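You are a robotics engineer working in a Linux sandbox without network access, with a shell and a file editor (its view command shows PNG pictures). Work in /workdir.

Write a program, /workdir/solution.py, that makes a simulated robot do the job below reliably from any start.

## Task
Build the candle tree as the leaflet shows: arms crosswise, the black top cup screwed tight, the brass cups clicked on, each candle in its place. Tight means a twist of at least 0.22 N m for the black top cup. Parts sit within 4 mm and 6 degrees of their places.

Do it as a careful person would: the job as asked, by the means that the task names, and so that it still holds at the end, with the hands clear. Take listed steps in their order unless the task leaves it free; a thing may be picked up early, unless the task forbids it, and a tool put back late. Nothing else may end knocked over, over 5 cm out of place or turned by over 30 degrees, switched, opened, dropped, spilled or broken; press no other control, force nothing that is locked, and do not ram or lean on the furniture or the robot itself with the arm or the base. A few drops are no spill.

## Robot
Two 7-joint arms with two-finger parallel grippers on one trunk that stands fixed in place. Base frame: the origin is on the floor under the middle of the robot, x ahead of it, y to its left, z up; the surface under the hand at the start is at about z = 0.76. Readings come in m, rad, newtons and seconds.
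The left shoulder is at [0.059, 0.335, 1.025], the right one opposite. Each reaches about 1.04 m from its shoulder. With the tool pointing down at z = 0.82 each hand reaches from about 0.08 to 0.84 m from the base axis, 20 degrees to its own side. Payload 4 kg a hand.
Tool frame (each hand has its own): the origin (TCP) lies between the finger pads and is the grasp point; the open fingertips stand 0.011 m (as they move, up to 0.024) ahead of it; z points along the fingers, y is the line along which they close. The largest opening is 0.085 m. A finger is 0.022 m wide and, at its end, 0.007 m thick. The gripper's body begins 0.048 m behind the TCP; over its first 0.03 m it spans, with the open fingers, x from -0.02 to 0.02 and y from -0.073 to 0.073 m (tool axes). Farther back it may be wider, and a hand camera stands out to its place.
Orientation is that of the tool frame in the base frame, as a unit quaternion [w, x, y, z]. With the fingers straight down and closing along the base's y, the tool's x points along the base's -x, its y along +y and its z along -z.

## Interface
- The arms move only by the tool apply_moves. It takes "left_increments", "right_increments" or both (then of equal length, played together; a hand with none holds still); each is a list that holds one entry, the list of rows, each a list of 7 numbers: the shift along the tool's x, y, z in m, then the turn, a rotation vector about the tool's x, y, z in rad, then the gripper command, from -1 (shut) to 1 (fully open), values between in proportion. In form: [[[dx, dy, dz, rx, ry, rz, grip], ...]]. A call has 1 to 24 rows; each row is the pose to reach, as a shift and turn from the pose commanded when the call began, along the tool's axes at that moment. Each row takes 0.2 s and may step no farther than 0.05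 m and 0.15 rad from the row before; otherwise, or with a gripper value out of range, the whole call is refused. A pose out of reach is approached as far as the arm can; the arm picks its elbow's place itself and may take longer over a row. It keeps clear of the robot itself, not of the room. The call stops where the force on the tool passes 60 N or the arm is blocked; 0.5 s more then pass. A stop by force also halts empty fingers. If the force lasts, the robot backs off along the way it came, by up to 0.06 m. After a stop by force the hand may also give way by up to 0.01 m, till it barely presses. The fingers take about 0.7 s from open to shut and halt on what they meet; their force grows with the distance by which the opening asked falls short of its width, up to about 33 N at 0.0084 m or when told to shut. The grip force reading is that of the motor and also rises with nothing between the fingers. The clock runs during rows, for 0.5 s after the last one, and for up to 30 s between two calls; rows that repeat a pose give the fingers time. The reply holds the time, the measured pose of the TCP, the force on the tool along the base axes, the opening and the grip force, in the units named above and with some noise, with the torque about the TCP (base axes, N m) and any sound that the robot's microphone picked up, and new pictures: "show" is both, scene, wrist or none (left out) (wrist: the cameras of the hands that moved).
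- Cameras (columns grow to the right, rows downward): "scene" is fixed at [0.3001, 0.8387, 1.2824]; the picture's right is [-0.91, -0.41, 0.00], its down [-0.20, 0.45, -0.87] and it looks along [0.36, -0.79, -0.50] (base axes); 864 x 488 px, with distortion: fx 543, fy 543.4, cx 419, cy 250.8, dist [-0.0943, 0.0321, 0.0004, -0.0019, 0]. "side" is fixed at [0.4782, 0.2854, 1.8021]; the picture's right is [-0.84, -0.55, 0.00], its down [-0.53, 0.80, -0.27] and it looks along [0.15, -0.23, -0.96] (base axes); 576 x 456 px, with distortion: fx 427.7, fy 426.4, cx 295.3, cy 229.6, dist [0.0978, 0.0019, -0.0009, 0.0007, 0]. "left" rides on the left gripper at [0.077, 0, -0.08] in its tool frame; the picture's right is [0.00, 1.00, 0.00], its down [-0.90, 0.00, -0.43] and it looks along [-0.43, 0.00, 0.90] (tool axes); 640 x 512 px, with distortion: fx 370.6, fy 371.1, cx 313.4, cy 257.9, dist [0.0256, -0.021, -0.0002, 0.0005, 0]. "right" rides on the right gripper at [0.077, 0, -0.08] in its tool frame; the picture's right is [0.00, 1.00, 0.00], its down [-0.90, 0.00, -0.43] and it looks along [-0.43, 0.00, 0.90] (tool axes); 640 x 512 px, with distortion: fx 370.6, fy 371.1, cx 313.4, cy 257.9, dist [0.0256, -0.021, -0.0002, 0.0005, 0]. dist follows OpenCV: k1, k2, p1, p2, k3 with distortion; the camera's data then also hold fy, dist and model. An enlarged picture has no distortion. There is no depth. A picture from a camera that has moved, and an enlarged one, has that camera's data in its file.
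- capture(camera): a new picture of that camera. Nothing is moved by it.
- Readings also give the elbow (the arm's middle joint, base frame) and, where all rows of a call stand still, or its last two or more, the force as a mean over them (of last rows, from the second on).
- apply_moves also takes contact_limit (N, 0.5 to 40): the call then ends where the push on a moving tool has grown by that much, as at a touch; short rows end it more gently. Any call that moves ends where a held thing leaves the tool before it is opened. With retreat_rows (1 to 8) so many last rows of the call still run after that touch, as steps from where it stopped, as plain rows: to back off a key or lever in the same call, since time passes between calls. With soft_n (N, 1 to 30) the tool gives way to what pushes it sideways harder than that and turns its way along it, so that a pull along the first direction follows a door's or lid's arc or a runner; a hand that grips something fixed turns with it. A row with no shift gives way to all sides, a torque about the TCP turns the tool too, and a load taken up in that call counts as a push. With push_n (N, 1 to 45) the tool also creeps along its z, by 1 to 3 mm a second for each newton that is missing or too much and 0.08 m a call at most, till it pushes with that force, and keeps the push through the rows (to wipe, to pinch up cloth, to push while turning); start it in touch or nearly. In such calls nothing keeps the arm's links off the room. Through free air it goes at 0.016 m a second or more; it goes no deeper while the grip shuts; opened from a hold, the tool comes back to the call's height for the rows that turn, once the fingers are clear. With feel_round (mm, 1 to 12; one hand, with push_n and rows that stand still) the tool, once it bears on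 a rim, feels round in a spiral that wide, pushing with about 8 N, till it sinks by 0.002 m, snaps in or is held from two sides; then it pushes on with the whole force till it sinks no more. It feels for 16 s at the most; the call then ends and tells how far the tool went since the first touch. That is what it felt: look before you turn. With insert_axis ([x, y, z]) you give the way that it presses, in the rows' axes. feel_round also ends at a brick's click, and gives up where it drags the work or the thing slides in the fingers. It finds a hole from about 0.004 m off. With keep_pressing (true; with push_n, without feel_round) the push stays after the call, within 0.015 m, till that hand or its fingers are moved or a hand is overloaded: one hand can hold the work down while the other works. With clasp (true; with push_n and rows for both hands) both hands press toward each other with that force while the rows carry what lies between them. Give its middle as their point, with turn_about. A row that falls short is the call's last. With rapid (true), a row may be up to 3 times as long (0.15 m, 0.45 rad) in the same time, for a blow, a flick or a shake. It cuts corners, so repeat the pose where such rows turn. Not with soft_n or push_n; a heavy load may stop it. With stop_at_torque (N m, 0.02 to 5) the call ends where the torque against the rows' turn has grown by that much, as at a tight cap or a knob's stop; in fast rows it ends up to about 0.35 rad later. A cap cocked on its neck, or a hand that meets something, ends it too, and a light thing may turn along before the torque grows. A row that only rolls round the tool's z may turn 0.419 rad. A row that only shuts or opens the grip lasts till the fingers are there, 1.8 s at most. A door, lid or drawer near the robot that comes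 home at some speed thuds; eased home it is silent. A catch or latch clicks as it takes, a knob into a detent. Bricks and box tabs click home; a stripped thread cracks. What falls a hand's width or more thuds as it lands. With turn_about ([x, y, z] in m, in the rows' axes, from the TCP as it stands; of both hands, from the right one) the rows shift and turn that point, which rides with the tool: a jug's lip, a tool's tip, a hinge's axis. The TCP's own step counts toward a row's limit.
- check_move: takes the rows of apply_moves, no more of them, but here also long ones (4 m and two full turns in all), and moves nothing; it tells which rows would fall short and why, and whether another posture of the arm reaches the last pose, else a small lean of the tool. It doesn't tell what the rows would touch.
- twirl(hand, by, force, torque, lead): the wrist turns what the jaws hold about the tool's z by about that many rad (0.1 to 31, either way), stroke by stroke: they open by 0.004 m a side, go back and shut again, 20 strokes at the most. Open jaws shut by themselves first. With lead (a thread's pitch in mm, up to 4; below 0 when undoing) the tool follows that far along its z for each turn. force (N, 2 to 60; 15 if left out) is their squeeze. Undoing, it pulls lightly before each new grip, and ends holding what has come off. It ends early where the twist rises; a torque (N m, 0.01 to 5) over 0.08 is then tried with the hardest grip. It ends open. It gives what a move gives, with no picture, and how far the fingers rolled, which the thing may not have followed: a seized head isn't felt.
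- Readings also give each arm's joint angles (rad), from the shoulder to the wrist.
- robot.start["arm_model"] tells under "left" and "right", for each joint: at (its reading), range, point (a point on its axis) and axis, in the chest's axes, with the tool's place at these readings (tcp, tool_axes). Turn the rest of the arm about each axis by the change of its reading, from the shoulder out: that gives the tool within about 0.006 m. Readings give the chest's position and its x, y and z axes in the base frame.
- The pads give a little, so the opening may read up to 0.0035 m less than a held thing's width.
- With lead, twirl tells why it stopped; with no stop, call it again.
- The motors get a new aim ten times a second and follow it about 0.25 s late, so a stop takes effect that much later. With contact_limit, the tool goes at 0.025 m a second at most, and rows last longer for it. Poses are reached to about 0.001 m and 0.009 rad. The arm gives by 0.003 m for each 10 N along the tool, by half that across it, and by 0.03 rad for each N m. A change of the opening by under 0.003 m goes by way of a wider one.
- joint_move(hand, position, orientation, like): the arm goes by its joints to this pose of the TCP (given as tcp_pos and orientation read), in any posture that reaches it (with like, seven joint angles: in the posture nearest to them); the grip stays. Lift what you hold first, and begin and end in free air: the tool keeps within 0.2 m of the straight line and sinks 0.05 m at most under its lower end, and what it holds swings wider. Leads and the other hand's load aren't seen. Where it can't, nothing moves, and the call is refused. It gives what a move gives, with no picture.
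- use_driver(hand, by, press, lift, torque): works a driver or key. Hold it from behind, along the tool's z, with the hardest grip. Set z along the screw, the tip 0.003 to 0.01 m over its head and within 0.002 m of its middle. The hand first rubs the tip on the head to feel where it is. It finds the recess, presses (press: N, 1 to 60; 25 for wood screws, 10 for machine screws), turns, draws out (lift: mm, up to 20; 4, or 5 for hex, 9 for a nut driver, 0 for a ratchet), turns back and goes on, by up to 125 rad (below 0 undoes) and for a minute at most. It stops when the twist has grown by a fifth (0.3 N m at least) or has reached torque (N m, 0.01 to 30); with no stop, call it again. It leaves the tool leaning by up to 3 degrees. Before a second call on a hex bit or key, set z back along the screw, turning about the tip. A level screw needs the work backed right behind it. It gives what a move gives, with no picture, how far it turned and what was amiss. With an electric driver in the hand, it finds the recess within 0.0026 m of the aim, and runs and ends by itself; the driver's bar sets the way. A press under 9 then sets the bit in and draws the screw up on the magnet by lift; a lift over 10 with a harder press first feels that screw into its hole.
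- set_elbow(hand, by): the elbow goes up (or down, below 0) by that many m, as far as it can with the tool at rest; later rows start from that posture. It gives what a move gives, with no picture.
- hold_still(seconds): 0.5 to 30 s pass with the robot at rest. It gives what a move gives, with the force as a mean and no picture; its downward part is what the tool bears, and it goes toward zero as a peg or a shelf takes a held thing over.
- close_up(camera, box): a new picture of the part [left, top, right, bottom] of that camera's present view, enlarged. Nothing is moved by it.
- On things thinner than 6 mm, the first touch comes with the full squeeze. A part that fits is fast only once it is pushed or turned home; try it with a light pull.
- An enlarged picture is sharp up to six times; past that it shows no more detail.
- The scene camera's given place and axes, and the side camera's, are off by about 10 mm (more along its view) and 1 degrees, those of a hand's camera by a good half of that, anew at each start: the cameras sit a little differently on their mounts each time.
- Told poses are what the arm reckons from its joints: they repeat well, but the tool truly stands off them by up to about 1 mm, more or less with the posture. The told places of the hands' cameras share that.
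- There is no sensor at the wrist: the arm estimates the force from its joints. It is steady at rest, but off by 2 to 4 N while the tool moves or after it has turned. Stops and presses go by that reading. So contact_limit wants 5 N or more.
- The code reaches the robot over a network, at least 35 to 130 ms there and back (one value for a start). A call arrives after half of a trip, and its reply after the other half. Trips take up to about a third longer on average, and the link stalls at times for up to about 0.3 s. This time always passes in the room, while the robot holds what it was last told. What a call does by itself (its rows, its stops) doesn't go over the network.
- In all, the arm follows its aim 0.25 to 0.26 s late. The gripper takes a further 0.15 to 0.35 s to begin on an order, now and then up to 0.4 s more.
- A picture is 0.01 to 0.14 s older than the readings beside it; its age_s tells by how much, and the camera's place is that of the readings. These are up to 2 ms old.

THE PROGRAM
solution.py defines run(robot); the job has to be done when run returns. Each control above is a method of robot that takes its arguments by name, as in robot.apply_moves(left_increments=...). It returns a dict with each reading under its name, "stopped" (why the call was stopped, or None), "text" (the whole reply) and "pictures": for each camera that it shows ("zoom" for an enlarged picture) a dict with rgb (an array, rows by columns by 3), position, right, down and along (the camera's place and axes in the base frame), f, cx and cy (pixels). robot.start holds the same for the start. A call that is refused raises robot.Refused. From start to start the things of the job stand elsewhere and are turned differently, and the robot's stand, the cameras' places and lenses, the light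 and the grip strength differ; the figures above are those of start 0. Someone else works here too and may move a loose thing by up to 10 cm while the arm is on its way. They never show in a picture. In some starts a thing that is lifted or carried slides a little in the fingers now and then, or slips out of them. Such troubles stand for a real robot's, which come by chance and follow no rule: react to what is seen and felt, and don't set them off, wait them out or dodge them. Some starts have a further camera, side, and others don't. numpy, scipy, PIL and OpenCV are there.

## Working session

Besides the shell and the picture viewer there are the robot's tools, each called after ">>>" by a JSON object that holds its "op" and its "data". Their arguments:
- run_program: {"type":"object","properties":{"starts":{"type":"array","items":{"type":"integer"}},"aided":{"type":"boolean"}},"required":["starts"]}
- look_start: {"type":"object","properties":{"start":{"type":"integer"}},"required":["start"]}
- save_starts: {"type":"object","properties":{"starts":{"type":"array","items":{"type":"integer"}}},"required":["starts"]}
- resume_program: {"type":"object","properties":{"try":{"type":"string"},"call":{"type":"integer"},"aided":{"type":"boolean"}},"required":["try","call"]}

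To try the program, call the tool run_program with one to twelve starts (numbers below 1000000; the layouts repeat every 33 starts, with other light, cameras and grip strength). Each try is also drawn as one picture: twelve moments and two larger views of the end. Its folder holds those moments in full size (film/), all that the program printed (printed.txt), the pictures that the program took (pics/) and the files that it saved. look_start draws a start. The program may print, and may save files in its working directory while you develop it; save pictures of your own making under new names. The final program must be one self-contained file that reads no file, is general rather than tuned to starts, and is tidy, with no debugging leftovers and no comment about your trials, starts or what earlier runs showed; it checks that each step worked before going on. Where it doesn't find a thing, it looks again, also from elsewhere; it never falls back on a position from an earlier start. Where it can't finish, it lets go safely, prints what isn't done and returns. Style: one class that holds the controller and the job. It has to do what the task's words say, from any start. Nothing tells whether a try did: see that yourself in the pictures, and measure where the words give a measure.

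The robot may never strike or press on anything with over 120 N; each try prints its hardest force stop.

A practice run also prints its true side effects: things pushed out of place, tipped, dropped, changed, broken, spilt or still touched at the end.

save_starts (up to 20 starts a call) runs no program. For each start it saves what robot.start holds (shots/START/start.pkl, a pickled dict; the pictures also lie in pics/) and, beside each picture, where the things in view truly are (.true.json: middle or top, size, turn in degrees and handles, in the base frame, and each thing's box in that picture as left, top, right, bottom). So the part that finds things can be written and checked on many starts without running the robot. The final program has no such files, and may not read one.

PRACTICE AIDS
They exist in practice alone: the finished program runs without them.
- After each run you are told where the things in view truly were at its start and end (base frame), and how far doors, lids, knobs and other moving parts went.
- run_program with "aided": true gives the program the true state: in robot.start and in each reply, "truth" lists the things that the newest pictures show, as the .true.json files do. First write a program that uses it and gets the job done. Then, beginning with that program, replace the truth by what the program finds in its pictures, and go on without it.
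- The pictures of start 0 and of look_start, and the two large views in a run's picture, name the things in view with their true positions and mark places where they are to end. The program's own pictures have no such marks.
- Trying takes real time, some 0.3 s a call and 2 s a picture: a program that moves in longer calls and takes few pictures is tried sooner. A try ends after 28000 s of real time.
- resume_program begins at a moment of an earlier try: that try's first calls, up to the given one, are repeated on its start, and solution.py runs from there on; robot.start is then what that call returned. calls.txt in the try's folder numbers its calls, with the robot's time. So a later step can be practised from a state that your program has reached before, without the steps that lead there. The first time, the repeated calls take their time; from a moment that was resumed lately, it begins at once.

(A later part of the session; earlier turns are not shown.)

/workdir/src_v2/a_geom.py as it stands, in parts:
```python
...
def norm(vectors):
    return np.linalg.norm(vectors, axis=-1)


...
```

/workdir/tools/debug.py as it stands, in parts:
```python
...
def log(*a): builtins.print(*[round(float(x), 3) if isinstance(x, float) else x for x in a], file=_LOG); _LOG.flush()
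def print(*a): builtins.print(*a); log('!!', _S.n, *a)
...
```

View /workdir/v/m.png

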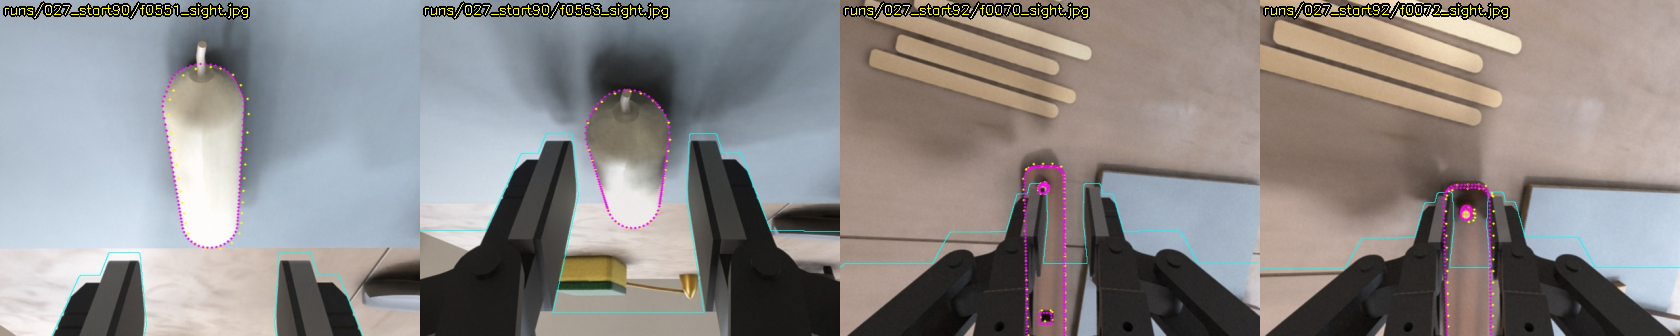

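```bash
cd /workdir && cat > tools/sights.py <<'EOF'
import sys,glob,re,numpy as np,collections
R=collections.defaultdict(list)
for p in sys.argv[1:]:
  for f in glob.glob('/workdir/runs/%s*/log.txt'%p):
    L=open(f).read().split('\n')
    for a,b in zip(L,L[1:]):
        m=re.match(r'   #(\d+) fit sight (.*) q(\S+) moved \[(.*?)\].*err \[(.*?)\]',a)
        if m:
            e=np.array(m[5].split(),float); R[m[2]].append((float(m[3]),float(b.split()[-1]),np.linalg.norm(e)<6,f.split('/')[-2].replace('_start',':')+'#'+m[1]))
for k,v in sorted(R.items()):
    T=[x for x in v if x[2]]; F=[x for x in v if not x[2]]; s=lambda X:' '.join('%.2f/%.2f'%x[:2] for x in X)
    print(k,len(T),len(F)); print('   true lowq',s(sorted(T)[:5]),'| lowc',s(sorted(T,key=lambda x:x[1])[:7]))
    print('   rejected true',*['%.2f/%.2f@%s'%(x[0],x[1],x[3]) for x in T if not(x[0]>.7 or x[0]>.3 and x[1]>.1)][:12])
    print('   false hiq',s(sorted(F)[-5:]),'| hic',s(sorted(F,key=lambda x:x[1])[-3:]))
EOF
python tools/sights.py 025 027; sed -n 52,92p runs/027_start92/log.txt | sed -E 's/ Tz \S+//; s/q \[.*\]//' | cut -c1-170 | grep -v travel; grep -A14 "take long arm" runs/027_start92/log.txt | grep -E "take long|set_fingers"  | cut -c1-170
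```

```text
black top cup 129 3
   true lowq 0.31/0.64 0.37/0.81 0.39/0.61 0.44/0.64 0.53/0.60 | lowc 0.64/0.50 0.61/0.56 0.85/0.58 0.63/0.59 0.69/0.59 0.86/0.60 0.53/0.60
   rejected true
   false hiq 0.03/0.02 0.07/0.01 0.08/0.01 | hic 0.08/0.01 0.07/0.01 0.03/0.02
brass cup 301 12
   true lowq 0.45/0.93 0.53/0.80 0.55/0.91 0.56/0.93 0.57/0.90 | lowc 0.70/0.53 0.78/0.70 0.80/0.72 0.71/0.78 0.68/0.78 0.78/0.79 0.53/0.80
   rejected true
   false hiq 0.07/0.04 0.08/0.02 0.08/0.04 0.08/0.04 0.11/0.04 | hic 0.06/0.04 0.07/0.04 0.08/0.04
green bead 72 4
   true lowq 0.34/0.81 0.35/0.37 0.35/0.79 0.38/0.57 0.38/0.78 | lowc 0.35/0.37 0.40/0.43 0.49/0.47 0.39/0.48 0.51/0.51 0.47/0.52 0.43/0.56
   rejected true
   false hiq 0.00/0.00 0.00/0.00 0.00/0.00 0.00/0.00 | hic 0.00/0.00 0.00/0.00 0.00/0.00
green candle 201 21
   true lowq 0.49/0.62 0.50/0.84 0.51/0.87 0.52/0.75 0.54/0.77 | lowc 0.75/0.54 0.82/0.57 0.76/0.58 0.74/0.59 0.63/0.59 0.49/0.62 0.73/0.62
   rejected true
   false hiq 0.13/0.00 0.13/0.00 0.13/0.00 0.14/0.00 0.14/0.00 | hic 0.10/0.00 0.09/0.00 0.11/0.00
long arm 88 8
   true lowq 0.33/0.43 0.37/0.73 0.38/0.81 0.40/0.89 0.44/0.82 | lowc 0.69/0.38 0.33/0.43 0.54/0.44 0.61/0.46 0.68/0.51 0.72/0.64 0.63/0.64
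   rejected true
   false hiq 0.03/0.00 0.03/0.00 0.03/0.00 0.04/0.00 0.55/0.37 | hic 0.03/0.00 0.03/0.00 0.55/0.37
red bead 73 4
   true lowq 0.54/0.85 0.62/0.91 0.66/0.87 0.66/0.93 0.68/0.84 | lowc 0.76/0.59 0.68/0.84 0.54/0.85 0.73/0.86 0.79/0.86 0.66/0.87 0.78/0.87
   rejected true
   false hiq 0.00/0.00 0.05/0.00 0.07/0.00 0.08/0.00 | hic 0.05/0.00 0.07/0.00 0.08/0.00
red candle 105 18
   true lowq 0.52/0.81 0.53/0.80 0.55/0.80 0.55/0.80 0.56/0.79 | lowc 0.77/0.59 0.78/0.66 0.80/0.68 0.77/0.68 0.85/0.70 0.69/0.74 0.93/0.75
   rejected true
   false hiq 0.18/0.00 0.19/0.00 0.19/0.00 0.21/0.00 0.22/0.00 | hic 0.14/0.00 0.19/0.00 0.16/0.00
short arm 77 10
   true lowq 0.42/0.51 0.42/0.57 0.43/0.70 0.44/0.67 0.45/0.57 | lowc 0.54/0.27 0.59/0.47 0.48/0.51 0.42/0.51 0.51/0.56 0.45/0.57 0.42/0.57
   rejected true
   false hiq 0.03/-0.01 0.04/-0.02 0.05/-0.09 0.05/-0.08 0.08/-0.07 | hic 0.01/-0.01 0.01/-0.00 0.00/0.00
white bead 69 0
   true lowq 0.62/0.70 0.65/0.53 0.68/0.22 0.71/0.26 0.71/0.64 | lowc 0.68/0.22 0.81/0.25 0.72/0.26 0.71/0.26 0.73/0.28 0.75/0.39 0.76/0.50
   rejected true
   false hiq  | hic 
white candle 230 26
   true lowq 0.19/-0.47 0.39/0.31 0.40/0.11 0.40/0.22 0.43/0.61 | lowc 0.19/-0.47 0.85/-0.14 0.53/-0.13 0.48/-0.07 0.50/-0.03 0.64/-0.02 0.63/-0.01
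   rejected true 0.48/-0.07@025:63#1403 0.49/0.10@025:44#658 0.52/0.09@025:34#546 0.19/-0.47@025:45#1164 0.59/0.07@025:40#585 0.53/-0.13@025:35#612 0.50/-0.03@027:96#584 0.63/-0.01@027:90#553 0.63/0.02@027:90#606 0.59/0.03@027:90#659 0.63/-0.00@027:90#712 0.64/-0.02@027:90#765
   false hiq 0.14/0.00 0.15/0.00 0.16/0.13 0.29/0.46 0.36/0.70 | hic 0.16/0.13 0.29/0.46 0.36/0.70
      #61 147s r unwind 0 [514.9 -569.5 1075.6] F [ 0.9 -2.6  0. ] w53.2
   #67 fit examine long arm q0.53 moved [0.1 0.2 -0.2] [-2.2 -0.3  0. ] err [0.0 0.5 1.2] tilt 22/21 dyaw 0.5
== #67 156s real 306s filled 1
 take long arm [571.0 408.5 773.5] lean 22 left cost 1.5 tilt 0.30 [94.1 0.0 37.8] twist 0.1>0.2 to [552.0 510.0 760.0]
   #70 fit sight long arm q0.38 moved [-2.2 0.2 -0.1] [-1.1  3.6 -1.7] err [-2.2 0.7 0.4] tilt 23/21 dyaw -1.2
   sight cover 0.81
      #71 165s l take 3 [660.1 438.6 801.4] F [-1.4 -0.8  1.2] w20.4
   #72 fit sight long arm q0.55 moved [-1.0 0.6 -0.2] [-1.9  2.6 -0.4] err [-3.1 1.4 7.1] tilt 24/21 dyaw -1.7
   sight cover 0.37
      #73 166s l settle 2 [660.3 438.7 800.8] F [ 0.8  0.3 -0.1] w20.4
      #74 168s l set_fingers 3 [660.1 438.7 801.0] F [ 0.4 -0.6  0.1] w0.0
!! 74 Setback: the fingers didn't get hold of the long arm.
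      #75 169s l set_fingers 3 [660.0 438.7 801.0] F [ 0.4 -0.5 -0.5] w20.0
      #76 170s l rise 3 [660.1 438.8 836.0] F [-0.5  1.1 -1. ] w20.0
      #78 177s l unwind 0 [515.1 569.4 1076.2] F [-0.8 -0.1 -0.1] w20.0
      #92 203s l unwind 0 [514.7 569.2 1075.0] F [ 1.6  1.  -0.7] w85.3
      #106 229s r unwind 0 [514.5 -569.6 1075.6] F [ 1.5 -0.7 -0.5] w85.3
   #108 fit sight long arm q0.04 moved [0.4 -1.9 -0.1] [ 2.8  1.4 -0.7] err [-87.5 -416.7 47.9] tilt 3/19 dyaw -5.4
   sight cover 0.00
 take long arm [571.0 408.5 773.5] lean 22 left cost 1.5 tilt 0.30 [94.1 0.0 37.8] twist 0.1>0.2 to [552.0 510.0 760.0]
      #74 168s l set_fingers 3 [660.1 438.7 801.0] F [ 0.4 -0.6  0.1] Tz -0.07 w0.0
      #75 169s l set_fingers 3 [660.0 438.7 801.0] F [ 0.4 -0.5 -0.5] Tz -0.08 w20.0
 take long arm [570.8 409.8 772.6] lean 17 left cost 1.5 tilt 0.30 [94.1 0.0 37.8] twist 0.1>0.2 to [570.0 512.0 760.0]
      #132 287s l set_fingers 3 [660.9 440.5 800.8] F [-1.1 -0.5  0.7] Tz -0.04 w8.0
      #138 297s l set_fingers 3 [652.4 558.5 798.1] F [-0.8 -0.8  0. ] Tz -0.03 w20.4
 take long arm [570.8 509.9 769.0] lean 0 left cost 0.9 tilt 0.55 [-33.2 0.0 27.8] twist 0.2>0.9 to [482.8 -4.7 812.0]
      #152 320s l set_fingers 3 [539.0 492.0 788.0] F [ 1.1 -2.6 -0.7] Tz -0.06 w28.1
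```

```bash
cd /workdir && cat > tools/cups.py <<'EOF'
import sys,glob,re
for p in sys.argv[1:]:
  for f in sorted(glob.glob('/workdir/runs/%s*/log.txt'%p)):
    for blk in open(f).read().split('\n take ')[1:]:
        if not blk.startswith('brass') or 'click_on' not in blk: continue
        blk=blk.split('\n==')[0]; s=re.findall(r'fit sight brass.*tilt (\d+)/(\d+)',blk)[-1]; h=re.findall(r'look_in_hand.*err (\[.*\]) tilt (\S+)',blk)[-1]; t=re.findall(r'locate_tree.*err (\[.*\]).*dyaw (\S+)',blk)[-1]
        if int(s[1])>=2: print(f.split('/')[-2],re.search(r'tilt (\S+)',blk)[1],'hand',h,'tree',t,'end',s,re.findall(r'slide_on brass cup (.*)',blk),[re.sub(' +',' ',x) for x in re.findall(r'(?:click_on|lower) \d+ .*?F (\[.*?\])',blk)])
EOF
python tools/cups.py 025 027; grep -B1 -E "sight cover (0.46|0.70)" runs/02[57]*/log.txt | grep -E "white candle q0.(29|36)" | cut -c1-200
```

```text
025_start40 0.55 hand ('[-0.0 -0.3 0.1]', '0/0') tree ('[0.0 0.3 0.2]', '0.3') end ('2', '2') ['True [0.4 -0.1 4.2]'] ['[ 0.6 -0.2 0.5]', '[ 0. -0.4 2.7]', '[-0.6 -1.2 5.9]', '[-0.7 -1.4 6.9]', '[-1.2 -1.9 8.5]', '[-0.6 -1.4 6.9]', '[-0.8 -1.8 7.2]', '[1. 0.1 0.6]']
025_start42 0.55 hand ('[-0.4 -1.4 0.0]', '0/0') tree ('[-1.0 -1.2 0.4]', '-1.9') end ('3', '3') ['True [0.3 -0.3 4.4]'] ['[-2.5 -0.4 5.6]', '[-0.7 -0.5 6.2]', '[-1.4 -0.6 8.1]', '[-2. -0.2 9.9]', '[-1.5 -0.3 7.9]', '[ 1.4 -1.4 2.2]']
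025_start45 0.30 hand ('[0.7 0.6 0.7]', '0/0') tree ('[0.9 0.1 0.4]', '-1.3') end ('2', '2') ['True [-0.2 0.3 4.4]'] ['[ 2.1 -0.2 1.3]', '[1.4 0.1 3.5]', '[1. 0.4 4.8]', '[0.6 0.3 7.1]', '[-0.1 0.3 8.4]', '[0.2 0.2 9.4]', '[ 1.9 -0.1 7.2]', '[ 3.9 -0.8 7.6]', '[ 6.4 -2. 0.4]']
025_start45 0.30 hand ('[1.5 0.3 1.0]', '0/0') tree ('[0.6 0.3 0.9]', '-0.1') end ('3', '3') ['True [0.7 0.3 5.2]'] ['[1.6 0.3 5.2]', '[ 1.7 -0.3 6. ]', '[ 0.9 -0.3 8.2]', '[0.1 0.4 9.2]', '[ 0.9 1.3 10. ]', '[0.9 1.5 7.8]', '[3.5 2.6 1.3]']
025_start46 0.30 hand ('[-0.6 -0.2 -0.7]', '0/0') tree ('[0.4 -0.1 -0.5]', '0.4') end ('2', '2') ['True [0.1 -0.5 5.7]'] ['[0.3 0.3 2.8]', '[-0.4 0.3 4.4]', '[-0.7 0.6 5.9]', '[-1.8 0.1 8.3]', '[-2.1 0.6 9.9]', '[-1.9 -1.3 10.5]', '[-1.9 -1.5 10.1]', '[-2.2 -1.1 10.8]', '[-2.1 -1. 9.3]', '[ 1.2 -2.5 1.9]']
025_start46 0.78 hand ('[0.0 0.4 -0.4]', '0/0') tree ('[0.1 0.2 -0.0]', '0.5') end ('4', '4') ['True [0.2 -0.3 4.5]'] ['[-0.7 -1.2 1. ]', '[-0.4 -1.3 2.5]', '[-1.4 -1.3 5.3]', '[-1.8 -1.1 6.5]', '[-2.2 0.5 7.9]', '[-2.3 -0.4 7.2]', '[-1.9 -0.3 8.4]', '[ 1.4 -1.3 1.7]']
025_start49 0.55 hand ('[-0.8 -0.1 -1.0]', '0/0') tree ('[-1.2 0.2 -1.1]', '-0.9') end ('2', '2') ['True [0.0 -0.2 4.6]'] ['[1.1 0.7 1. ]', '[0.3 0. 3.1]', '[-0.2 -0.3 4.7]', '[-1.3 -1. 7.2]', '[-1.5 -0.7 7.8]', '[-1.4 -1. 8.4]', '[-0.4 -0.8 7.6]', '[1.7 1.9 0.2]']
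025_start52 0.55 hand ('[-0.1 -0.2 0.3]', '0/0') tree ('[1.4 -0.4 0.6]', '-0.1') end ('3', '3') ['True [0.3 -0.3 4.7]'] ['[1.9 0.5 0.7]', '[0.6 0.7 3.8]', '[-0.3 1. 6. ]', '[-2.7 1.3 8. ]', '[-3. 1.1 9.2]', '[-3.5 1.5 10. ]', '[-2.4 2.2 8.1]', '[ 0.1 1.5 -1.2]']
025_start63 0.55 hand ('[0.6 0.1 0.4]', '0/0') tree ('[1.0 1.5 0.5]', '-0.2') end ('3', '3') ['True [0.1 -0.9 5.2]'] ['[-1.4 0.1 1.5]', '[-0.5 -1.6 1.3]', '[-2.3 -0.6 4. ]', '[-0.5 -0.5 3.7]', '[-1.6 0.5 5.4]', '[-1.8 0.5 7.1]', '[-2.3 1.3 8. ]', '[-2.8 -0.1 6.3]', '[-0.4 -1.5 0. ]']
027_start69 0.55 hand ('[-0.3 -0.2 -0.3]', '0/0') tree ('[-0.0 0.4 0.6]', '-0.6') end ('4', '5') ['True [0.4 -0.8 4.1]'] ['[0.6 0.5 0.8]', '[-0.7 0.5 3.4]', '[-0.8 0.3 4.8]', '[-2. 0.5 7.2]', '[-2.5 0. 8.1]', '[-3.1 -0.1 9.4]', '[-2.9 0.2 7. ]', '[-0.7 0.8 -2. ]']
027_start69 0.55 hand ('[0.7 0.5 0.1]', '0/0') tree ('[0.2 0.9 0.9]', '-0.7') end ('2', '3') ['True [0.5 -0.3 4.0]'] ['[ 0. -0.5 -0.2]', '[-1.1 -1.1 6. ]', '[-1.3 -0.7 6.8]', '[-2.1 -0.5 7.9]', '[-1.6 -0.6 9.1]', '[-0.2 -0.9 6.3]', '[ 3.1 -1.7 -0.6]']
027_start69 0.78 hand ('[0.6 -0.0 0.7]', '0/0') tree ('[0.5 0.8 0.2]', '-0.4') end ('3', '3') ['True [0.3 -0.0 4.5]'] ['[ 2. -0.3 -0.4]', '[2.7 0.6 2.3]', '[1. 0.4 5.4]', '[0.6 0.4 8.2]', '[ 2.5 -0.4 8.2]', '[3.2 0.1 7.6]', '[3.1 0.3 2. ]']
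027_start80 0.55 hand ('[-0.0 0.4 -0.4]', '0/0') tree ('[-1.1 0.6 0.4]', '-0.5') end ('2', '2') ['True [0.5 0.8 4.8]'] ['[0.3 0.3 1.3]', '[-0.3 -0.1 3.1]', '[-1. -0.8 5.7]', '[-1.4 -0.8 6.2]', '[-1.5 -1. 7.3]', '[-1.9 -1.5 8.4]', '[-2.3 -1.6 9.5]', '[-1.7 -0.4 8. ]', '[-0.5 1.7 2.6]']
027_start81 0.30 hand ('[-0.3 0.2 0.5]', '0/0') tree ('[-0.4 -0.1 1.0]', '1.1') end ('3', '3') ['True [0.2 0.4 4.9]'] ['[-0.5 -0.6 4.4]', '[-1.7 -0.9 6.5]', '[-0.8 -1.2 7.3]', '[-1.4 -2.1 8.9]', '[ 0.3 -1.9 6.3]', '[2.8 0.4 0.5]']
027_start82 0.55 hand ('[0.5 0.3 1.1]', '0/0') tree ('[1.0 -0.3 0.5]', '-0.6') end ('2', '2') ['True [0.5 -0.1 4.1]'] ['[ 1.1 0.7 -1.9]', '[-0.2 0.8 2. ]', '[-0.7 1. 4.4]', '[-1.8 1.6 7.7]', '[-1.4 1.4 6.5]', '[-1.5 1.4 6.3]', '[ 0.8 0.5 -2.3]']
027_start84 0.55 hand ('[-0.8 -0.1 -0.4]', '0/1') tree ('[-0.3 -0.4 -0.0]', '3.5') end ('2', '2') ['True [0.5 -0.1 4.4]'] ['[-2.1 0.5 4.6]', '[-3.5 0.5 5.8]', '[-3.6 0.4 7.1]', '[-4.1 1.1 8.1]', '[-3.4 0.2 6.2]', '[-0.2 -0.8 0.2]']
027_start84 1.00 hand ('[-0.1 0.4 -0.0]', '0/0') tree ('[0.2 0.9 -0.5]', '3.2') end ('2', '2') ['True [0.2 -0.2 5.1]'] ['[ 0.4 -1. 0.9]', '[-0.6 -1.2 3.1]', '[-0.6 -1.8 5.1]', '[-1.5 -1.8 7.1]', '[-0.3 -2.1 7.4]', '[-2. -1.1 9.9]', '[-1.2 -0.2 6.3]', '[1.1 0. 1.2]']
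027_start90 0.55 hand ('[-0.6 0.5 -0.3]', '0/0') tree ('[-0.1 0.2 1.0]', '-0.7') end ('2', '2') ['True [0.7 -0.5 4.0]'] ['[-1.5 0.2 0.7]', '[-2.4 -0.5 3. ]', '[-2.9 -0.5 4.7]', '[-3.5 -0.8 7.5]', '[-3.8 -1.4 8.5]', '[-4.1 -1.1 10. ]', '[-3.6 0. 8.3]', '[1.4 2.8 1. ]']
027_start90 0.55 hand ('[-0.3 1.0 -0.2]', '0/0') tree ('[-0.7 -0.0 0.1]', '-0.6') end ('3', '3') ['True [0.6 0.4 4.6]'] ['[-1.1 -0.4 5.6]', '[-1.4 -1.2 7.1]', '[-1.4 -1.6 8.6]', '[-1.3 -1.7 6.1]', '[-2.3 -2. 6. ]', '[ 0.6 1.6 -1.2]']
027_start92 0.55 hand ('[0.1 0.0 0.5]', '1/1') tree ('[-1.0 -1.0 -0.7]', '-0.2') end ('2', '2') ['True [0.1 -0.0 5.6]'] ['[-0.4 1.2 -0.7]', '[-1.1 0.8 0.5]', '[-2. 0.3 5.2]', '[-1.8 0. 6.8]', '[-0.9 2.3 6.3]', '[-1.9 2.3 6.7]', '[-2.8 2. 8.4]', '[-1. 3.7 0.1]']
027_start96 0.30 hand ('[-0.1 -0.0 0.0]', '0/0') tree ('[0.3 0.6 -0.2]', '-0.5') end ('2', '2') ['True [-0.1 -0.5 5.3]'] ['[ 0.8 -2.1 -0.2]', '[-0.2 -1.1 1.7]', '[ 0. -0.5 3.6]', '[-0.4 -0.3 4.5]', '[-1.6 -0.8 6.5]', '[-1.6 -0.8 7.5]', '[-1.3 -0.1 8.7]', '[-1.7 -0.1 6.9]', '[ 0.2 -1.4 -3. ]']
027_start96 0.55 hand ('[0.3 -0.2 0.6]', '0/0') tree ('[1.1 0.0 0.7]', '-0.9') end ('3', '3') ['True [-0.1 -0.5 4.2]'] ['[-0.4 0. 0.1]', '[-0.8 0.7 2. ]', '[-1. 1.3 4.7]', '[-1. 1.3 5.8]', '[-1.7 1.6 6.3]', '[-0.7 1.2 7.6]', '[-0.4 1. 6.3]', '[-0.2 0.3 0.8]']
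runs/025_start35/log.txt-   #616 fit sight white candle q0.29 moved [5.1 2.2 0.2] [ 1.1 -2.3 -0. ] err [6.1 2.5 -0.4] tilt 3/1
runs/025_start63/log.txt-   #1407 fit sight white candle q0.36 moved [6.6 0.2 0.5] [ 1.4 -1.  -0.2] err [7.2 0.6 1.0] tilt 2/1
```

```bash
cd /workdir && ls && wc -l src/*.py && cat src/f_job.py
```

```text
ba.pkl
cams.pkl
exp
found.pkl
lib0.py
log.txt
pics
runs
shots
solution.py
src
src_v1
src_v2
start0
survey_prog.py
sv
tools
v
world
  171 src/a_geom.py
   68 src/b_parts.py
  363 src/c_vision.py
   86 src/d_map.py
  317 src/e_plan.py
  786 src/f_job.py
 1791 total
from e_plan import *  #-


class Trouble(Exception):
    """Something isn't as the robot expected it."""


class OutOfReach(Trouble):
    """An arm stopped short of its aim without meeting anything."""


class CandleTreeBuilder:
    """The controller and the job."""

    def __init__(self, robot):
        self.robot = robot
        self.reading = robot.start
        self.hands = {side: Record(side=side, opening=WIDE_OPEN, grip=None, load=None, parked=False,
                                   mount=MOUNT, mount_trust=0.0) for side in SHOULDERS}
        for hand in self.hands.values():
            hand.aim = self.tool(hand)
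        self.steps = places_on_tree()
        self.places = sum(self.steps, [])
        self.tree = self.ground = self.area = None
        self.loose, self.doubted = [], []
        self.surveys = 0

    # -----------------------------------------------------------------------------------------
    # Moving
    # -----------------------------------------------------------------------------------------

    def tool(self, hand):
        w, x, y, z = self.reading[hand.side + "_orientation"]
        return pose_of(self.reading[hand.side + "_tcp_pos"],
                       Rotation.from_quat([x, y, z, w]).as_matrix())

    def width(self, hand):
        return self.reading[hand.side + "_width"]

    def rows(self, hand, poses):
        rows, last = [], np.zeros(3)
        for step in inverse(hand.aim) @ poses:
            short = turn_of(step)
            last = min(short, short - 2 * np.pi * unit(short), key=lambda each: norm(each - last))
            rows.append(np.r_[step[:3, 3], last, 2 * hand.opening / WIDE_OPEN - 1].tolist())
        return {hand.side + "_increments": [rows]}

    def go(self, hand, *poses, pace=0.04, turn_pace=0.14, rest=1, **how):
        """Moves straight from pose to pose; tells whether nothing stopped it."""
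        steps = []
        for start, end in zip((hand.aim, *poses), poses):
            shift, rotation = end[:3, 3] - start[:3, 3], turn_of(end @ inverse(start))
            count = int(max(norm(shift) / pace, norm(rotation) / turn_pace)) + 1
            steps += [shifted(turned(start, share * rotation, start[:3, 3]), share * shift)
                      for share in np.arange(1, count + 1) / count]
        steps += steps[-1:] * rest
        hand.parked = False
        for batch in np.array_split(steps, -(-len(steps) // 22)):
            self.reading = self.robot.apply_moves(**self.rows(hand, batch), **how)
            text, tool = self.reading["text"], self.tool(hand)
            lags = norm(batch[:, :3, 3] - tool[:3, 3])
            halted = self.reading["stopped"] or "out of reach" in text or lags[-1] > 0.018
            if "row's line" in text:
                hand.aim = pose_of(tool[:3, 3], batch[lags.argmin(), :3, :3])
            else:
                hand.aim = tool if halted or "push_n" in how else batch[-1]
            if hand.load:
                hand.load.clicked |= "snap" in text
                if self.width(hand) < 0.55 * hand.grip.width:
                    name, hand.load = hand.load.form.name, None
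                    raise Trouble(f"the {name} slipped out of the fingers")
            if halted:
                return False
        return True

    def settle(self, hand, goal, tolerance):
        """Goes to a pose nearby and corrects what the arm lags behind its aim."""
        self.go(hand, goal)
        for _ in range(4):
            tool = self.tool(hand)
            if norm((goal[:3, 3] - tool[:3, 3]) * (1, 1, 0.5)) < tolerance:
                break
            lag = turn(0.3 * turn_of(tool @ inverse(goal)))
            hand.aim = pose_of(0.7 * tool[:3, 3] + 0.3 * goal[:3, 3], lag @ goal[:3, :3])
            self.go(hand, goal, rest=0)
        if norm(goal[:3, 3] - self.tool(hand)[:3, 3]) > 3 * MM:
            raise Trouble(f"the {hand.side} hand didn't get to its aim")

    def set_fingers(self, hand, opening):
        hand.opening = opening
        self.go(hand, hand.aim, rest=2)

    def outfit(self, grip=None, load=None):
        """Points on a hand and on what it holds, in the tool's frame."""
        points = np.vstack(hand_skin(grip.gape, grip.width) if grip else hand_skin(WIDE_OPEN, 0.0))
        return np.r_[points, placed(load.pose, load.form.skin[::5])] if load else points

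    def travel(self, hand, goal):
        """Takes a hand to a pose, over all that stands in the way."""
        way = route(self.scene(), hand.side, hand.aim, goal, self.outfit(hand.grip, hand.load))
        if not self.go(hand, way[0], *way, rest=2):
            if "out of reach" in self.reading["text"]:
                raise OutOfReach(f"the {hand.side} arm came to its limits")
            raise Trouble(f"the {hand.side} hand was held up on its way")

    def rise(self, hand):
        """Lifts a hand clear of everything; with a load, only so long as that comes freely."""
        guard = {"contact_limit": 12} if hand.load else {}
        return self.go(hand, self.over(hand, hand.aim, 0.03), pace=0.02, **guard)

    def over(self, hand, pose, least=0.0):
        """The lowest pose over another at which a hand is clear of everything."""
        return raised(self.scene(), pose, self.outfit(hand.grip, hand.load), least)

    def contorted(self, hand, limit):
        joints = np.abs(self.reading[hand.side + "_joint angles"])
        return max(joints[0], joints[2], joints[4] - 0.5, joints[6] - 0.5) > limit

    def park(self, hand):
        """Takes a hand out of the way, and its arm out of a contorted posture."""
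        if hand.parked:
            return
        rest = perch((0.55, 1.7 * SHOULDERS[hand.side][1], TABLE + 0.42))
        with suppress(OutOfReach):
            self.travel(hand, rest)
        if self.contorted(hand, 1.0) or not np.allclose(hand.aim, rest):
            if hand.aim[2, 3] < rest[2, 3] - 0.01:
                self.go(hand, shifted(hand.aim, UP * (rest[2, 3] - hand.aim[2, 3])))
            for _ in range(3):
                if self.unwind(hand, rest, 1) or not self.unwind(hand, rest, 0.4):
                    break
        if not np.allclose(hand.aim, rest, atol=0.1):
            raise Trouble(f"the {hand.side} hand didn't get out of the way")
        hand.parked = True

    def unwind(self, hand, pose, share):
        """Goes to a pose by the joints, a share of the way toward the arm's plainest posture."""
        joints = np.array(self.reading[hand.side + "_joint angles"])
        x, y, z, w = Rotation.from_matrix(pose[:3, :3]).as_quat().tolist()
        try:
            self.reading = self.robot.joint_move(
                hand=hand.side, position=pose[:3, 3].tolist(), orientation=[w, x, y, z],
                like=(joints + share * (PLAIN_POSTURE - joints)).tolist())
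        except self.robot.Refused:
            return False
        hand.aim = self.tool(hand) if self.reading["stopped"] else pose
        return True

    def enlist(self, side):
        """Gives the table over to one hand."""
        for hand in self.hands.values():
            if hand.side != side or self.contorted(hand, 2.0):
                self.park(hand)
        return self.hands[side]

    # -----------------------------------------------------------------------------------------
    # Looking
    # -----------------------------------------------------------------------------------------

    def built(self, frame=None, places=None):
        """The base and the parts on it."""
        frame = self.tree if frame is None else frame
        places = [place for place in self.places if place.filled] if places is None else places
        return [Record(form=BASE, pose=frame)] + [Record(form=place.form, pose=frame @ place.local)
                                                  for place in places]

    def scene(self, without=None):
        if self.ground is None:
            return scene_of(np.full(MAP_SIZE, 0.22, np.float32), [])
        others = [part for part in self.loose if part is not without]
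        return scene_of(self.ground, self.built() + others)

    def look(self, hand, point=None, radius=None):
        """A view from a hand's camera, enlarged round a point if one is given."""
        tool = self.tool(hand)
        if point is None:
            picture = self.robot.capture(camera=hand.side)["pictures"][hand.side]
        else:
            camera = Record(pose=tool @ hand.mount, lens=hand.lens)
            depth = max((point - camera.pose[:3, 3]) @ camera.pose[:3, 2], 0.05)
            half = hand.size * np.clip(radius * hand.lens[0, 0] / depth / hand.size[1], 0.085, 0.49)
            middle = np.clip(project(camera, point), half, hand.size - half)
            box = np.r_[middle - half, middle + half].astype(int).tolist()
            picture = self.robot.close_up(camera=hand.side, box=box)["pictures"]["zoom"]
        return situate(view_of(picture), hand.mount, tool, self.width(hand), hand.tone)

    def look_at(self, hand, part):
        """An enlarged view of a part, without the pixels of what stands before it."""
        middle = middle_of(part)
        view = self.look(hand, middle, part.form.reach + 0.012)
        eye, foot = view.pose[:3, 3], underside(part)
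        for other in self.built() + self.loose:
            for body in other.form.solids if norm(middle_of(other) - middle) > MM else []:
                points = placed(other.pose, body.edges[:, :3])
                nearer = norm(points - eye).min() < norm(middle - eye)
                if nearer and points[:, 2].max() > foot + 9 * MM:
                    points[:, 2] = np.maximum(points[:, 2], foot)
                    paint(view.clear, view, points, 0)
        return view

    def sight(self, hand, part):
        """Where a part is, seen from where the hand is; None if it isn't about where it should."""
        view = self.look_at(hand, part)
        seen = refit(part, view, (4, 4, 1, 0.05, 0.05, 0.05))
        view.mask = np.uint8(tinted(part.form.colour, view, view.levels[0]))
        log("   sight cover %.2f" % cover(seen, view))  #d
        shows = seen.quality > 0.7 or seen.quality > 0.3 and cover(seen, view) > 0.1
        return seen if shows else None

    def circle(self, middle, distance):
        """Takes a camera to three places round a point; yields its hand at each."""
        def lookout(side, offset):
            azimuth = bearing(side, middle)
            eyes = middle + np.arange(distance, 0.4, 0.01)[:, None] * (turn(UP * azimuth) @ offset)
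            poses = np.array([raised(scene, perch(eye, azimuth), self.outfit()) for eye in eyes])
            costs = np.minimum(strain(side, poses), 3) + 10 * poses[:, 2, 3] - eyes[:, 2]
            return Record(pose=poses[costs.argmin()], cost=costs.min())

        scene, offsets = self.scene(), ((-0.15, 0.5, 1), (-0.48, 0, 1), (-0.15, -0.5, 1))
        tours = {side: [lookout(side, offset) for offset in offsets] for side in SHOULDERS}
        hand = self.enlist(min(tours, key=lambda side: sum(stop.cost for stop in tours[side])
                               + self.hands[side].parked))
        hand.opening, hand.grip = WIDE_OPEN, None
        for stop in tours[hand.side]:
            with suppress(OutOfReach):
                self.travel(hand, stop.pose)
            yield hand

    def examine(self, part):
        """Settles from near by how a part lies."""
        views = [self.look_at(hand, part)
                 for hand in self.circle(middle_of(part), 0.15 + 0.8 * part.form.reach)]
        angle = heading(part.pose[:3, 0 if part.form.sort == "arm" else 2])
        others = attitudes(part.form, middle_of(part), angle, lean(part.pose) > 0.5)
        seen = best_fit(part.form, [part.pose] + others, views)
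        seen = fit(part.form, seen.pose, views, (1.5, 1, 0.8), (3, 3, 3, 0.2, 0.2, 0.2))
        if seen.quality < 0.3:
            self.miss(part)
        part.pose, part.sure = at_rest(seen), True

    def miss(self, part):
        self.doubted.append(part)
        raise Trouble(f"the {part.form.name} isn't where it was seen")

    def in_place(self, place):
        """Whether a part shows at its place on the tree, from at least two of three sides."""
        part = Record(form=place.form, pose=self.tree @ place.local)
        return sum(bool(self.sight(hand, part)) for hand in self.circle(middle_of(part), 0.17)) > 1

    def measure_post(self):
        """Finds which way the square post is turned, and picks the long arm's direction."""
        middle = self.tree[:3, 3] + 0.09 * UP
        views = [self.look(hand, middle, 0.032) for hand in self.circle(middle, 0.17)]
        spread = (3, 3, 0.5, 0.002, 0.002, 0.15)
        place = fit(POST, self.tree, views, (4, 3, 2), spread).pose
        tries = [fit(POST, place @ spin(angle), views, (1, 0.7, 0.5, 0.4), spread)
                 for angle in np.arange(10) * np.pi / 20]
        frame = on_table(max(tries, key=lambda each: each.evidence).pose)
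        self.tree = min(frame, frame @ spin(np.pi / 2), key=self.awkwardness)

    def awkwardness(self, frame):
        """How hard a tree's studs are to reach, and how much it overhangs loose parts."""
        *rest, cups, _ = self.steps
        scene = scene_of(self.ground, self.built(frame, sum(rest, [])))
        arm = Record(form=LONG_ARM, pose=frame)
        return (sum(min(access(scene, cup, True), 10) for cup in self.built(frame, cups)[1:])
                + sum(40 * max(0.06 - gap(arm, part), 0) for part in self.loose))

    def locate_tree(self, hand, point=None):
        """Corrects the tree's pose by a whole view, then by an enlarged one round a point."""
        def view_round(point):
            view = self.look(hand, point, 0.03)
            if hand.load:
                held = Record(form=hand.load.form, pose=view.tool @ hand.load.pose)
                view.clear[grown(shadow_of([held], view), 4) > 0] = 0
            return view

        form = assembly(self.built(np.eye(4), [place for place in self.places if done(place)]))
        view, play = view_round(None), 0.05 if self.has_arms() else 0.001
        tries = []
        for angle in np.r_[0:-0.45:-0.05, 0.05:0.2:0.05] if self.has_arms() else [0]:
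            tries.append(fit(form, on_table(self.tree) @ spin(angle), [view], (6, 6, 4, 3, 2, 1.2),
                             (5, 5, 0.4, 0.002, 0.002, play)))
            if tries[-1].quality > 0.5:
                break
        seen = max(tries, key=lambda each: each.evidence)
        note("locate_tree", self.tree, seen, view)  #d
        if seen.quality < 0.25:
            raise Trouble("the tree isn't where it was")
        if point is not None:
            view = view_round(point)
            near = fit(form, seen.pose, [view], (1.5, 1, 0.6, 0.4), (1, 1, 0.3, 1e-3, 1e-3, play / 10))
< truncated lines 321-512 >
...    costs = strain(hand.side, puts) + crowding(self.scene(), puts, hand.grip)
                if costs.min() < np.inf:
                    with suppress(OutOfReach):
                        return self.set_down(hand, goals[costs.argmin()])
        self.lower(hand, TABLE + 0.025, 0.004)
        self.let_go(hand)

    def short_of(self, hand, seat):
        return self.tool(hand)[2, 3] - seat[2, 3]

    def feel_in(self, hand):
        """Feels round for the hole, pressing lightly."""
        self.go(hand, hand.aim, rest=2, push_n=8, feel_round=2.5,
                insert_axis=(-hand.aim[2, :3]).tolist())

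    def vantage(self, hand, seat, target):
        """A pose near a seat from which the camera sees a target past the held part."""
        load = hand.load
        if load.form.sort == "arm":
            return self.over(hand, shifted(seat, 0.05 * seat[:3, 1]))
        back = np.cross(seat[:3, 1], UP)
        camera = Record(pose=hand.mount, lens=hand.lens)
        top_row = project(camera, placed(load.pose, load.form.edges[:, :3]))[:, 1].min()
        for distance in np.r_[0.04:0.12:0.015, 0.025:-0.2:-0.015, 0.04]:
            pose = self.over(hand, shifted(seat, distance * back))
            if 20 < project(camera, placed(inverse(pose), target + 0.008 * back))[1] < top_row:
                break
        return pose

    def line_up(self, hand, place, local):
        """Brings the held part just over its place; returns the tool's pose at the seat."""
        def seat(height=0.0):
            return shifted(self.tree @ local @ inverse(hand.load.pose), UP * height)

        mouth = (self.tree @ local)[:3, 3] + place.depth * UP
        with suppress(OutOfReach):
            self.travel(hand, self.vantage(hand, seat(place.depth + 0.02), mouth))
        if norm(self.tool(hand)[:3, 3] - mouth) > 0.22:
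            self.travel(hand, self.over(hand, seat(place.depth + 0.02)))
        self.look_in_hand(hand)
        self.locate_tree(hand, mouth)
        self.travel(hand, seat(place.depth + 0.012))
        self.look_in_hand(hand)
        tolerance = 0.8 * MM if place.form.sort in ("bead", "candle") else 0.5 * MM
        self.settle(hand, seat(place.depth + 0.003), tolerance)
        return seat()

    def lower(self, hand, height, pace):
        """Lowers a hand to a height; tells whether it got there without bearing on anything."""
        drop = self.tool(hand)[2, 3] - height
        return drop < 0 or self.go(hand, shifted(hand.aim, -UP * drop), pace=pace, contact_limit=7)

    def slide_on(self, hand, place, seat, again):
        """Lowers the held part onto its place; tells whether it got far enough."""
        left = {"cup": THREAD + (1.5 if again else 2.5) * MM, "candle": 4 * MM, "bead": 5 * MM,
                "arm": 7 * MM}[place.form.sort]
        entered = seat[2, 3] + max(place.depth - 0.024, 0)
        if not self.lower(hand, entered, 0.002) and self.short_of(hand, seat) > left:
            self.feel_in(hand)
        for _ in range(2):
            if self.short_of(hand, seat) > left:
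                self.lower(hand, seat[2, 3], 0.005)
        return self.short_of(hand, seat) < left

    def click_on(self, hand):
        """Presses the held brass cup home by small steps, so that the tree can't tip."""
        for _ in range(10):
            if not hand.load.clicked and self.reading[hand.side + "_contact_force"][2] < 14:
                self.go(hand, shifted(hand.aim, -1.5 * MM * UP))
        self.go(hand, shifted(hand.aim, UP * self.short_of(hand, hand.aim)))
        return hand.load.clicked

    def round_cup(self, hand, place, azimuth, angle=0.0):
        """Tool poses that turn a cup on the tree clockwise from an azimuth, as its thread leads."""
        seat = (self.tree @ place.local)[:3, 3]
        return [pose_of(seat + UP * max(THREAD - (place.turned + max(each, 0)) * PITCH, 0))
                @ spin(azimuth - each) @ hand.grip.pose
                for each in np.linspace(0, angle, int(abs(angle) / 0.135) + 2)[1:]]

    def stroke(self, hand, place, azimuth, angle):
        """Turns the top cup; tells whether it is so tight that the heavy base turns with it."""
        before = heading(self.tree[:3, 0])
        while angle > 0.05:
            free_run = 0.9 * FULL_TURN - place.turned
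            piece = min(angle, free_run) if free_run > 0.4 else angle / np.ceil(angle / 0.36)
            self.go(hand, *self.round_cup(hand, place, azimuth, piece), stop_at_torque=0.9)
            azimuth, angle, place.turned = azimuth - piece, angle - piece, place.turned + piece
            self.locate_tree(hand)
            log("   screw", place.turned, wrapped(before - heading(self.tree[:3, 0])), truths("base", "black"))  #d
            if wrapped(before - heading(self.tree[:3, 0])) > 0.08:
                return True
        return False

    def screw_down(self, hand, place, azimuth, angle):
        """Turns the top cup with the hardest grip, stroke by stroke; tells whether it is tight.

        It is when it is down on its seat and either takes the base along, or sinks no more while
        the fingers slip round it. Both need more twist than the leaflet asks for.
        """
        turns, heights, drags = [], [], False
        limit = max(place.turned, FULL_TURN) + FULL_TURN
        while place.turned < limit:
            self.settle(hand, *self.round_cup(hand, place, azimuth), MM)
            if drags or place.turned > 0.9 * FULL_TURN:
                cup = Record(form=TOP_CUP, pose=self.tree @ place.local)
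                if not (seen := self.sight(hand, cup)):
                    return False
                turns.append(place.turned)
                heights.append(seen.pose[2, 3])
                sunk = np.interp(place.turned - 4.5, turns, heights, np.inf) - heights[-1]
                log("   height", place.turned, heights[-1] * 1e3, cup.pose[2, 3] * 1e3, sunk * 1e3)  #d
                if drags or place.turned > 1.25 * FULL_TURN and sunk < 2 * PITCH:
                    return heights[-1] - cup.pose[2, 3] < 3 * MM
            self.shut_on(hand, TOP_CUP)
            start = place.turned
            drags = self.stroke(hand, place, azimuth, angle)
            self.let_go(hand)
            back = start - place.turned
            self.go(hand, *self.round_cup(hand, place, azimuth + back, back), rest=0)
        return False

    def fasten(self, place):
        """Grips a cup that sits loose on the tree, and screws it tight or clicks it on."""
        others = [other for other in self.places if other.filled and other is not place]
        scene = scene_of(self.ground, self.built(places=others) + self.loose)
        seat = (self.tree @ place.local)[:3, 3]
        side, grip, azimuth, angle = best_stroke(scene, place.form, seat)
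        hand = self.enlist(side)
        hand.grip, hand.opening = grip, grip.gape
        self.travel(hand, self.over(hand, *self.round_cup(hand, place, azimuth)))
        self.locate_tree(hand)
        self.go(hand, *self.round_cup(hand, place, azimuth), contact_limit=8)
        if place.form is TOP_CUP:
            place.fast = self.screw_down(hand, place, azimuth, angle)
        else:
            self.settle(hand, *self.round_cup(hand, place, azimuth), MM)
            self.shut_on(hand, place.form)
            place.fast = self.click_on(hand)
            self.let_go(hand)
        self.rise(hand)
        if not place.fast:
            raise Trouble(f"the {place.form.name} doesn't get fast")

    def mount(self, way, place):
        """Takes a part and fits it to the tree; the top cup is only started on its thread."""
        local = inverse(self.tree) @ way.goal
        hand = self.take(way)
        for attempt in range(3):
            on = self.slide_on(hand, place, self.line_up(hand, place, local), attempt > 0)
            if place.form is BRASS_CUP and (on or hand.load.clicked):
                on = place.fast = self.click_on(hand)
            if on or not self.rise(hand):
                break
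        if not on:
            raise Trouble(f"the {place.form.name} doesn't go on")
        if place.form is TOP_CUP:
            start, place.turned = shifted(hand.aim, -1.5 * MM * UP), 1.3
            self.go(hand, *(turned(start, -UP * angle, self.tree[:3, 3])
                            for angle in np.linspace(0, place.turned, 6)))
        self.let_go(hand)
        place.filled = True
        self.rise(hand)
        part = Record(form=place.form, pose=self.tree @ place.local)
        place.filled = bool(self.sight(hand, part)) or self.in_place(place)
        if not place.filled:
            place.fast = place.form.sort != "cup"
            raise Trouble(f"the {place.form.name} didn't stay in its place")

    # -----------------------------------------------------------------------------------------
    # The job
    # -----------------------------------------------------------------------------------------

    def shadowed(self):
        """The loose parts that the tree's arms would shut in."""
        def turn_of_form(form):
            return [any(place.form is form for place in step) for step in self.steps].index(True)

        for part in self.loose:
            due = turn_of_form(part.form)
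            if due > 1 and not self.clear_of_tree(part):
                tree = self.built(places=sum(self.steps[:due + (len(self.steps[due]) > 1)], []))
                later = [other for other in self.loose if turn_of_form(other.form) > due]
                if access(scene_of(self.ground, tree + later), part, False) > 5:
                    yield part

    def clear_of_tree(self, part):
        return norm((middle_of(part) - self.tree[:3, 3])[:2]) > 0.185

    def next_place(self):
        """The place to see to now: of the first open step the farthest, unless that is stuck."""
        def urgency(place):
            return -(place.setbacks // 4), norm(placed(frame, place.local[:3, 3])[:2] - (0, -0.2))

        frame = np.eye(4) if self.tree is None else self.tree
        for step in self.steps:
            if waiting := [place for place in step if not done(place)]:
                place = max(waiting, key=urgency)
                return place if place.setbacks < 8 else None
        return None

    def advance(self, place):
        """Fits or fastens the part for a place, or moves one so that this can be done."""
        if place.filled:
            return self.fasten(place)
        if place.form is LONG_ARM and any(self.set_aside(part, self.clear_of_tree)
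                                          for part in self.shadowed()):
            return
        parts = [part for part in self.loose if part.form is place.form]
        if not parts:
            raise Trouble(f"no {place.form.name} is to be seen")
        ways = [way for part in parts
                for way in self.fittings(self.scene(part), part, place, grips(place.form, True))]
        part = min(ways, key=lambda way: way.cost).part if ways else parts[0]
        if not part.sure:
            return self.examine(part)
        if way := self.choose([way for way in ways if way.part.sure]):
            return self.mount(way, place)
        place.setbacks += 0.5
        if not any(self.remedies(place, parts)):
            raise Trouble(f"there is no way to take the {place.form.name}")

    def fittings(self, scene, part, place, holds):
        goals = self.tree @ place.local @ symmetries(place.form)[:len(SPINS)]
        return transfers(scene, part, goals, holds, 5 if place.form is TOP_CUP else 0)

    def remedies(self, place, parts):
        """Tries one thing after another to get at a part; yields whether each could be done."""
        for part in parts:
            scene = self.scene(part)
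            holds = usable_grips(scene, Record(form=part.form, pose=self.tree @ place.local), True)
            holds = sorted(holds, key=lambda grip: grip.cost)[:12]
            yield self.set_aside(part, lambda moved: gap(moved, part) > 0.01
                                 and self.fittings(scene, moved, place, holds))
        for part in parts:
            for other in sorted(self.loose, key=lambda other: gap(other, part)):
                if other is not part and (gap(other, part) < 0.07 or not self.clear_of_tree(other)):
                    yield self.set_aside(other, lambda moved: gap(moved, part) > 0.09
                                         and self.clear_of_tree(moved))
            yield self.set_aside(part, lambda moved: gap(moved, part) > 0.05)
            yield self.roll_out(part)

    def inspect(self):
        """Looks at the finished tree from three sides, and reopens the places of lost candles."""
        candles = self.steps[-1]
        shown = np.zeros(len(candles), bool)
        for hand in self.circle(self.tree[:3, 3] + 0.13 * UP, 0.25):
            self.locate_tree(hand)
            shown = [seen or self.sight(hand, part)
                     for seen, part in zip(shown, self.built(places=candles)[1:])]
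            if all(shown):
                return
        for place, seen in zip(candles, shown):
            place.filled = bool(seen)
        raise Trouble("a candle has left its place")

    def face_forward(self):
        """Rolls the hands so that their cameras are on the side away from the robot."""
        for hand in self.hands.values():
            wrist = -np.sign(SHOULDERS[hand.side][1]) * self.reading[hand.side + "_joint angles"][6]
            roll = wrist + wrapped(twist_of(hand.side, hand.aim) - wrist)
            self.go(hand, hand.aim @ spin(roll / 2), hand.aim @ spin(roll), rest=0)

    def back_off(self):
        """Empties the hands and takes them out of the way."""
        for hand in self.hands.values():
            if hand.load:
                self.put_away(hand)
            if hand.grip and not hand.parked:
                self.let_go(hand)
                self.rise(hand)
            self.park(hand)

    def build(self):
        self.face_forward()
        self.carry_on()

    def carry_on(self):
        upset = None
        while place := self.next_place():
            try:
                if upset:
                    self.back_off()
                    self.survey(upset)
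                elif self.ground is None:
                    self.survey(place)
                else:
                    self.advance(place)
                upset = None
                if all(map(done, self.places)):
                    self.inspect()
            except (Trouble, self.robot.Refused) as trouble:
                print(f"Setback: {trouble}.")
                upset = upset or place
                place.setbacks += 1
        for _ in range(2):
            with suppress(Trouble, self.robot.Refused):
                self.back_off()
        undone = [place.form.name for place in self.places if not done(place)]
        print("Not fitted: " + ", ".join(undone) + "." if undone else "The candle tree is built.")


def run(robot):
    CandleTreeBuilder(robot).build()
```

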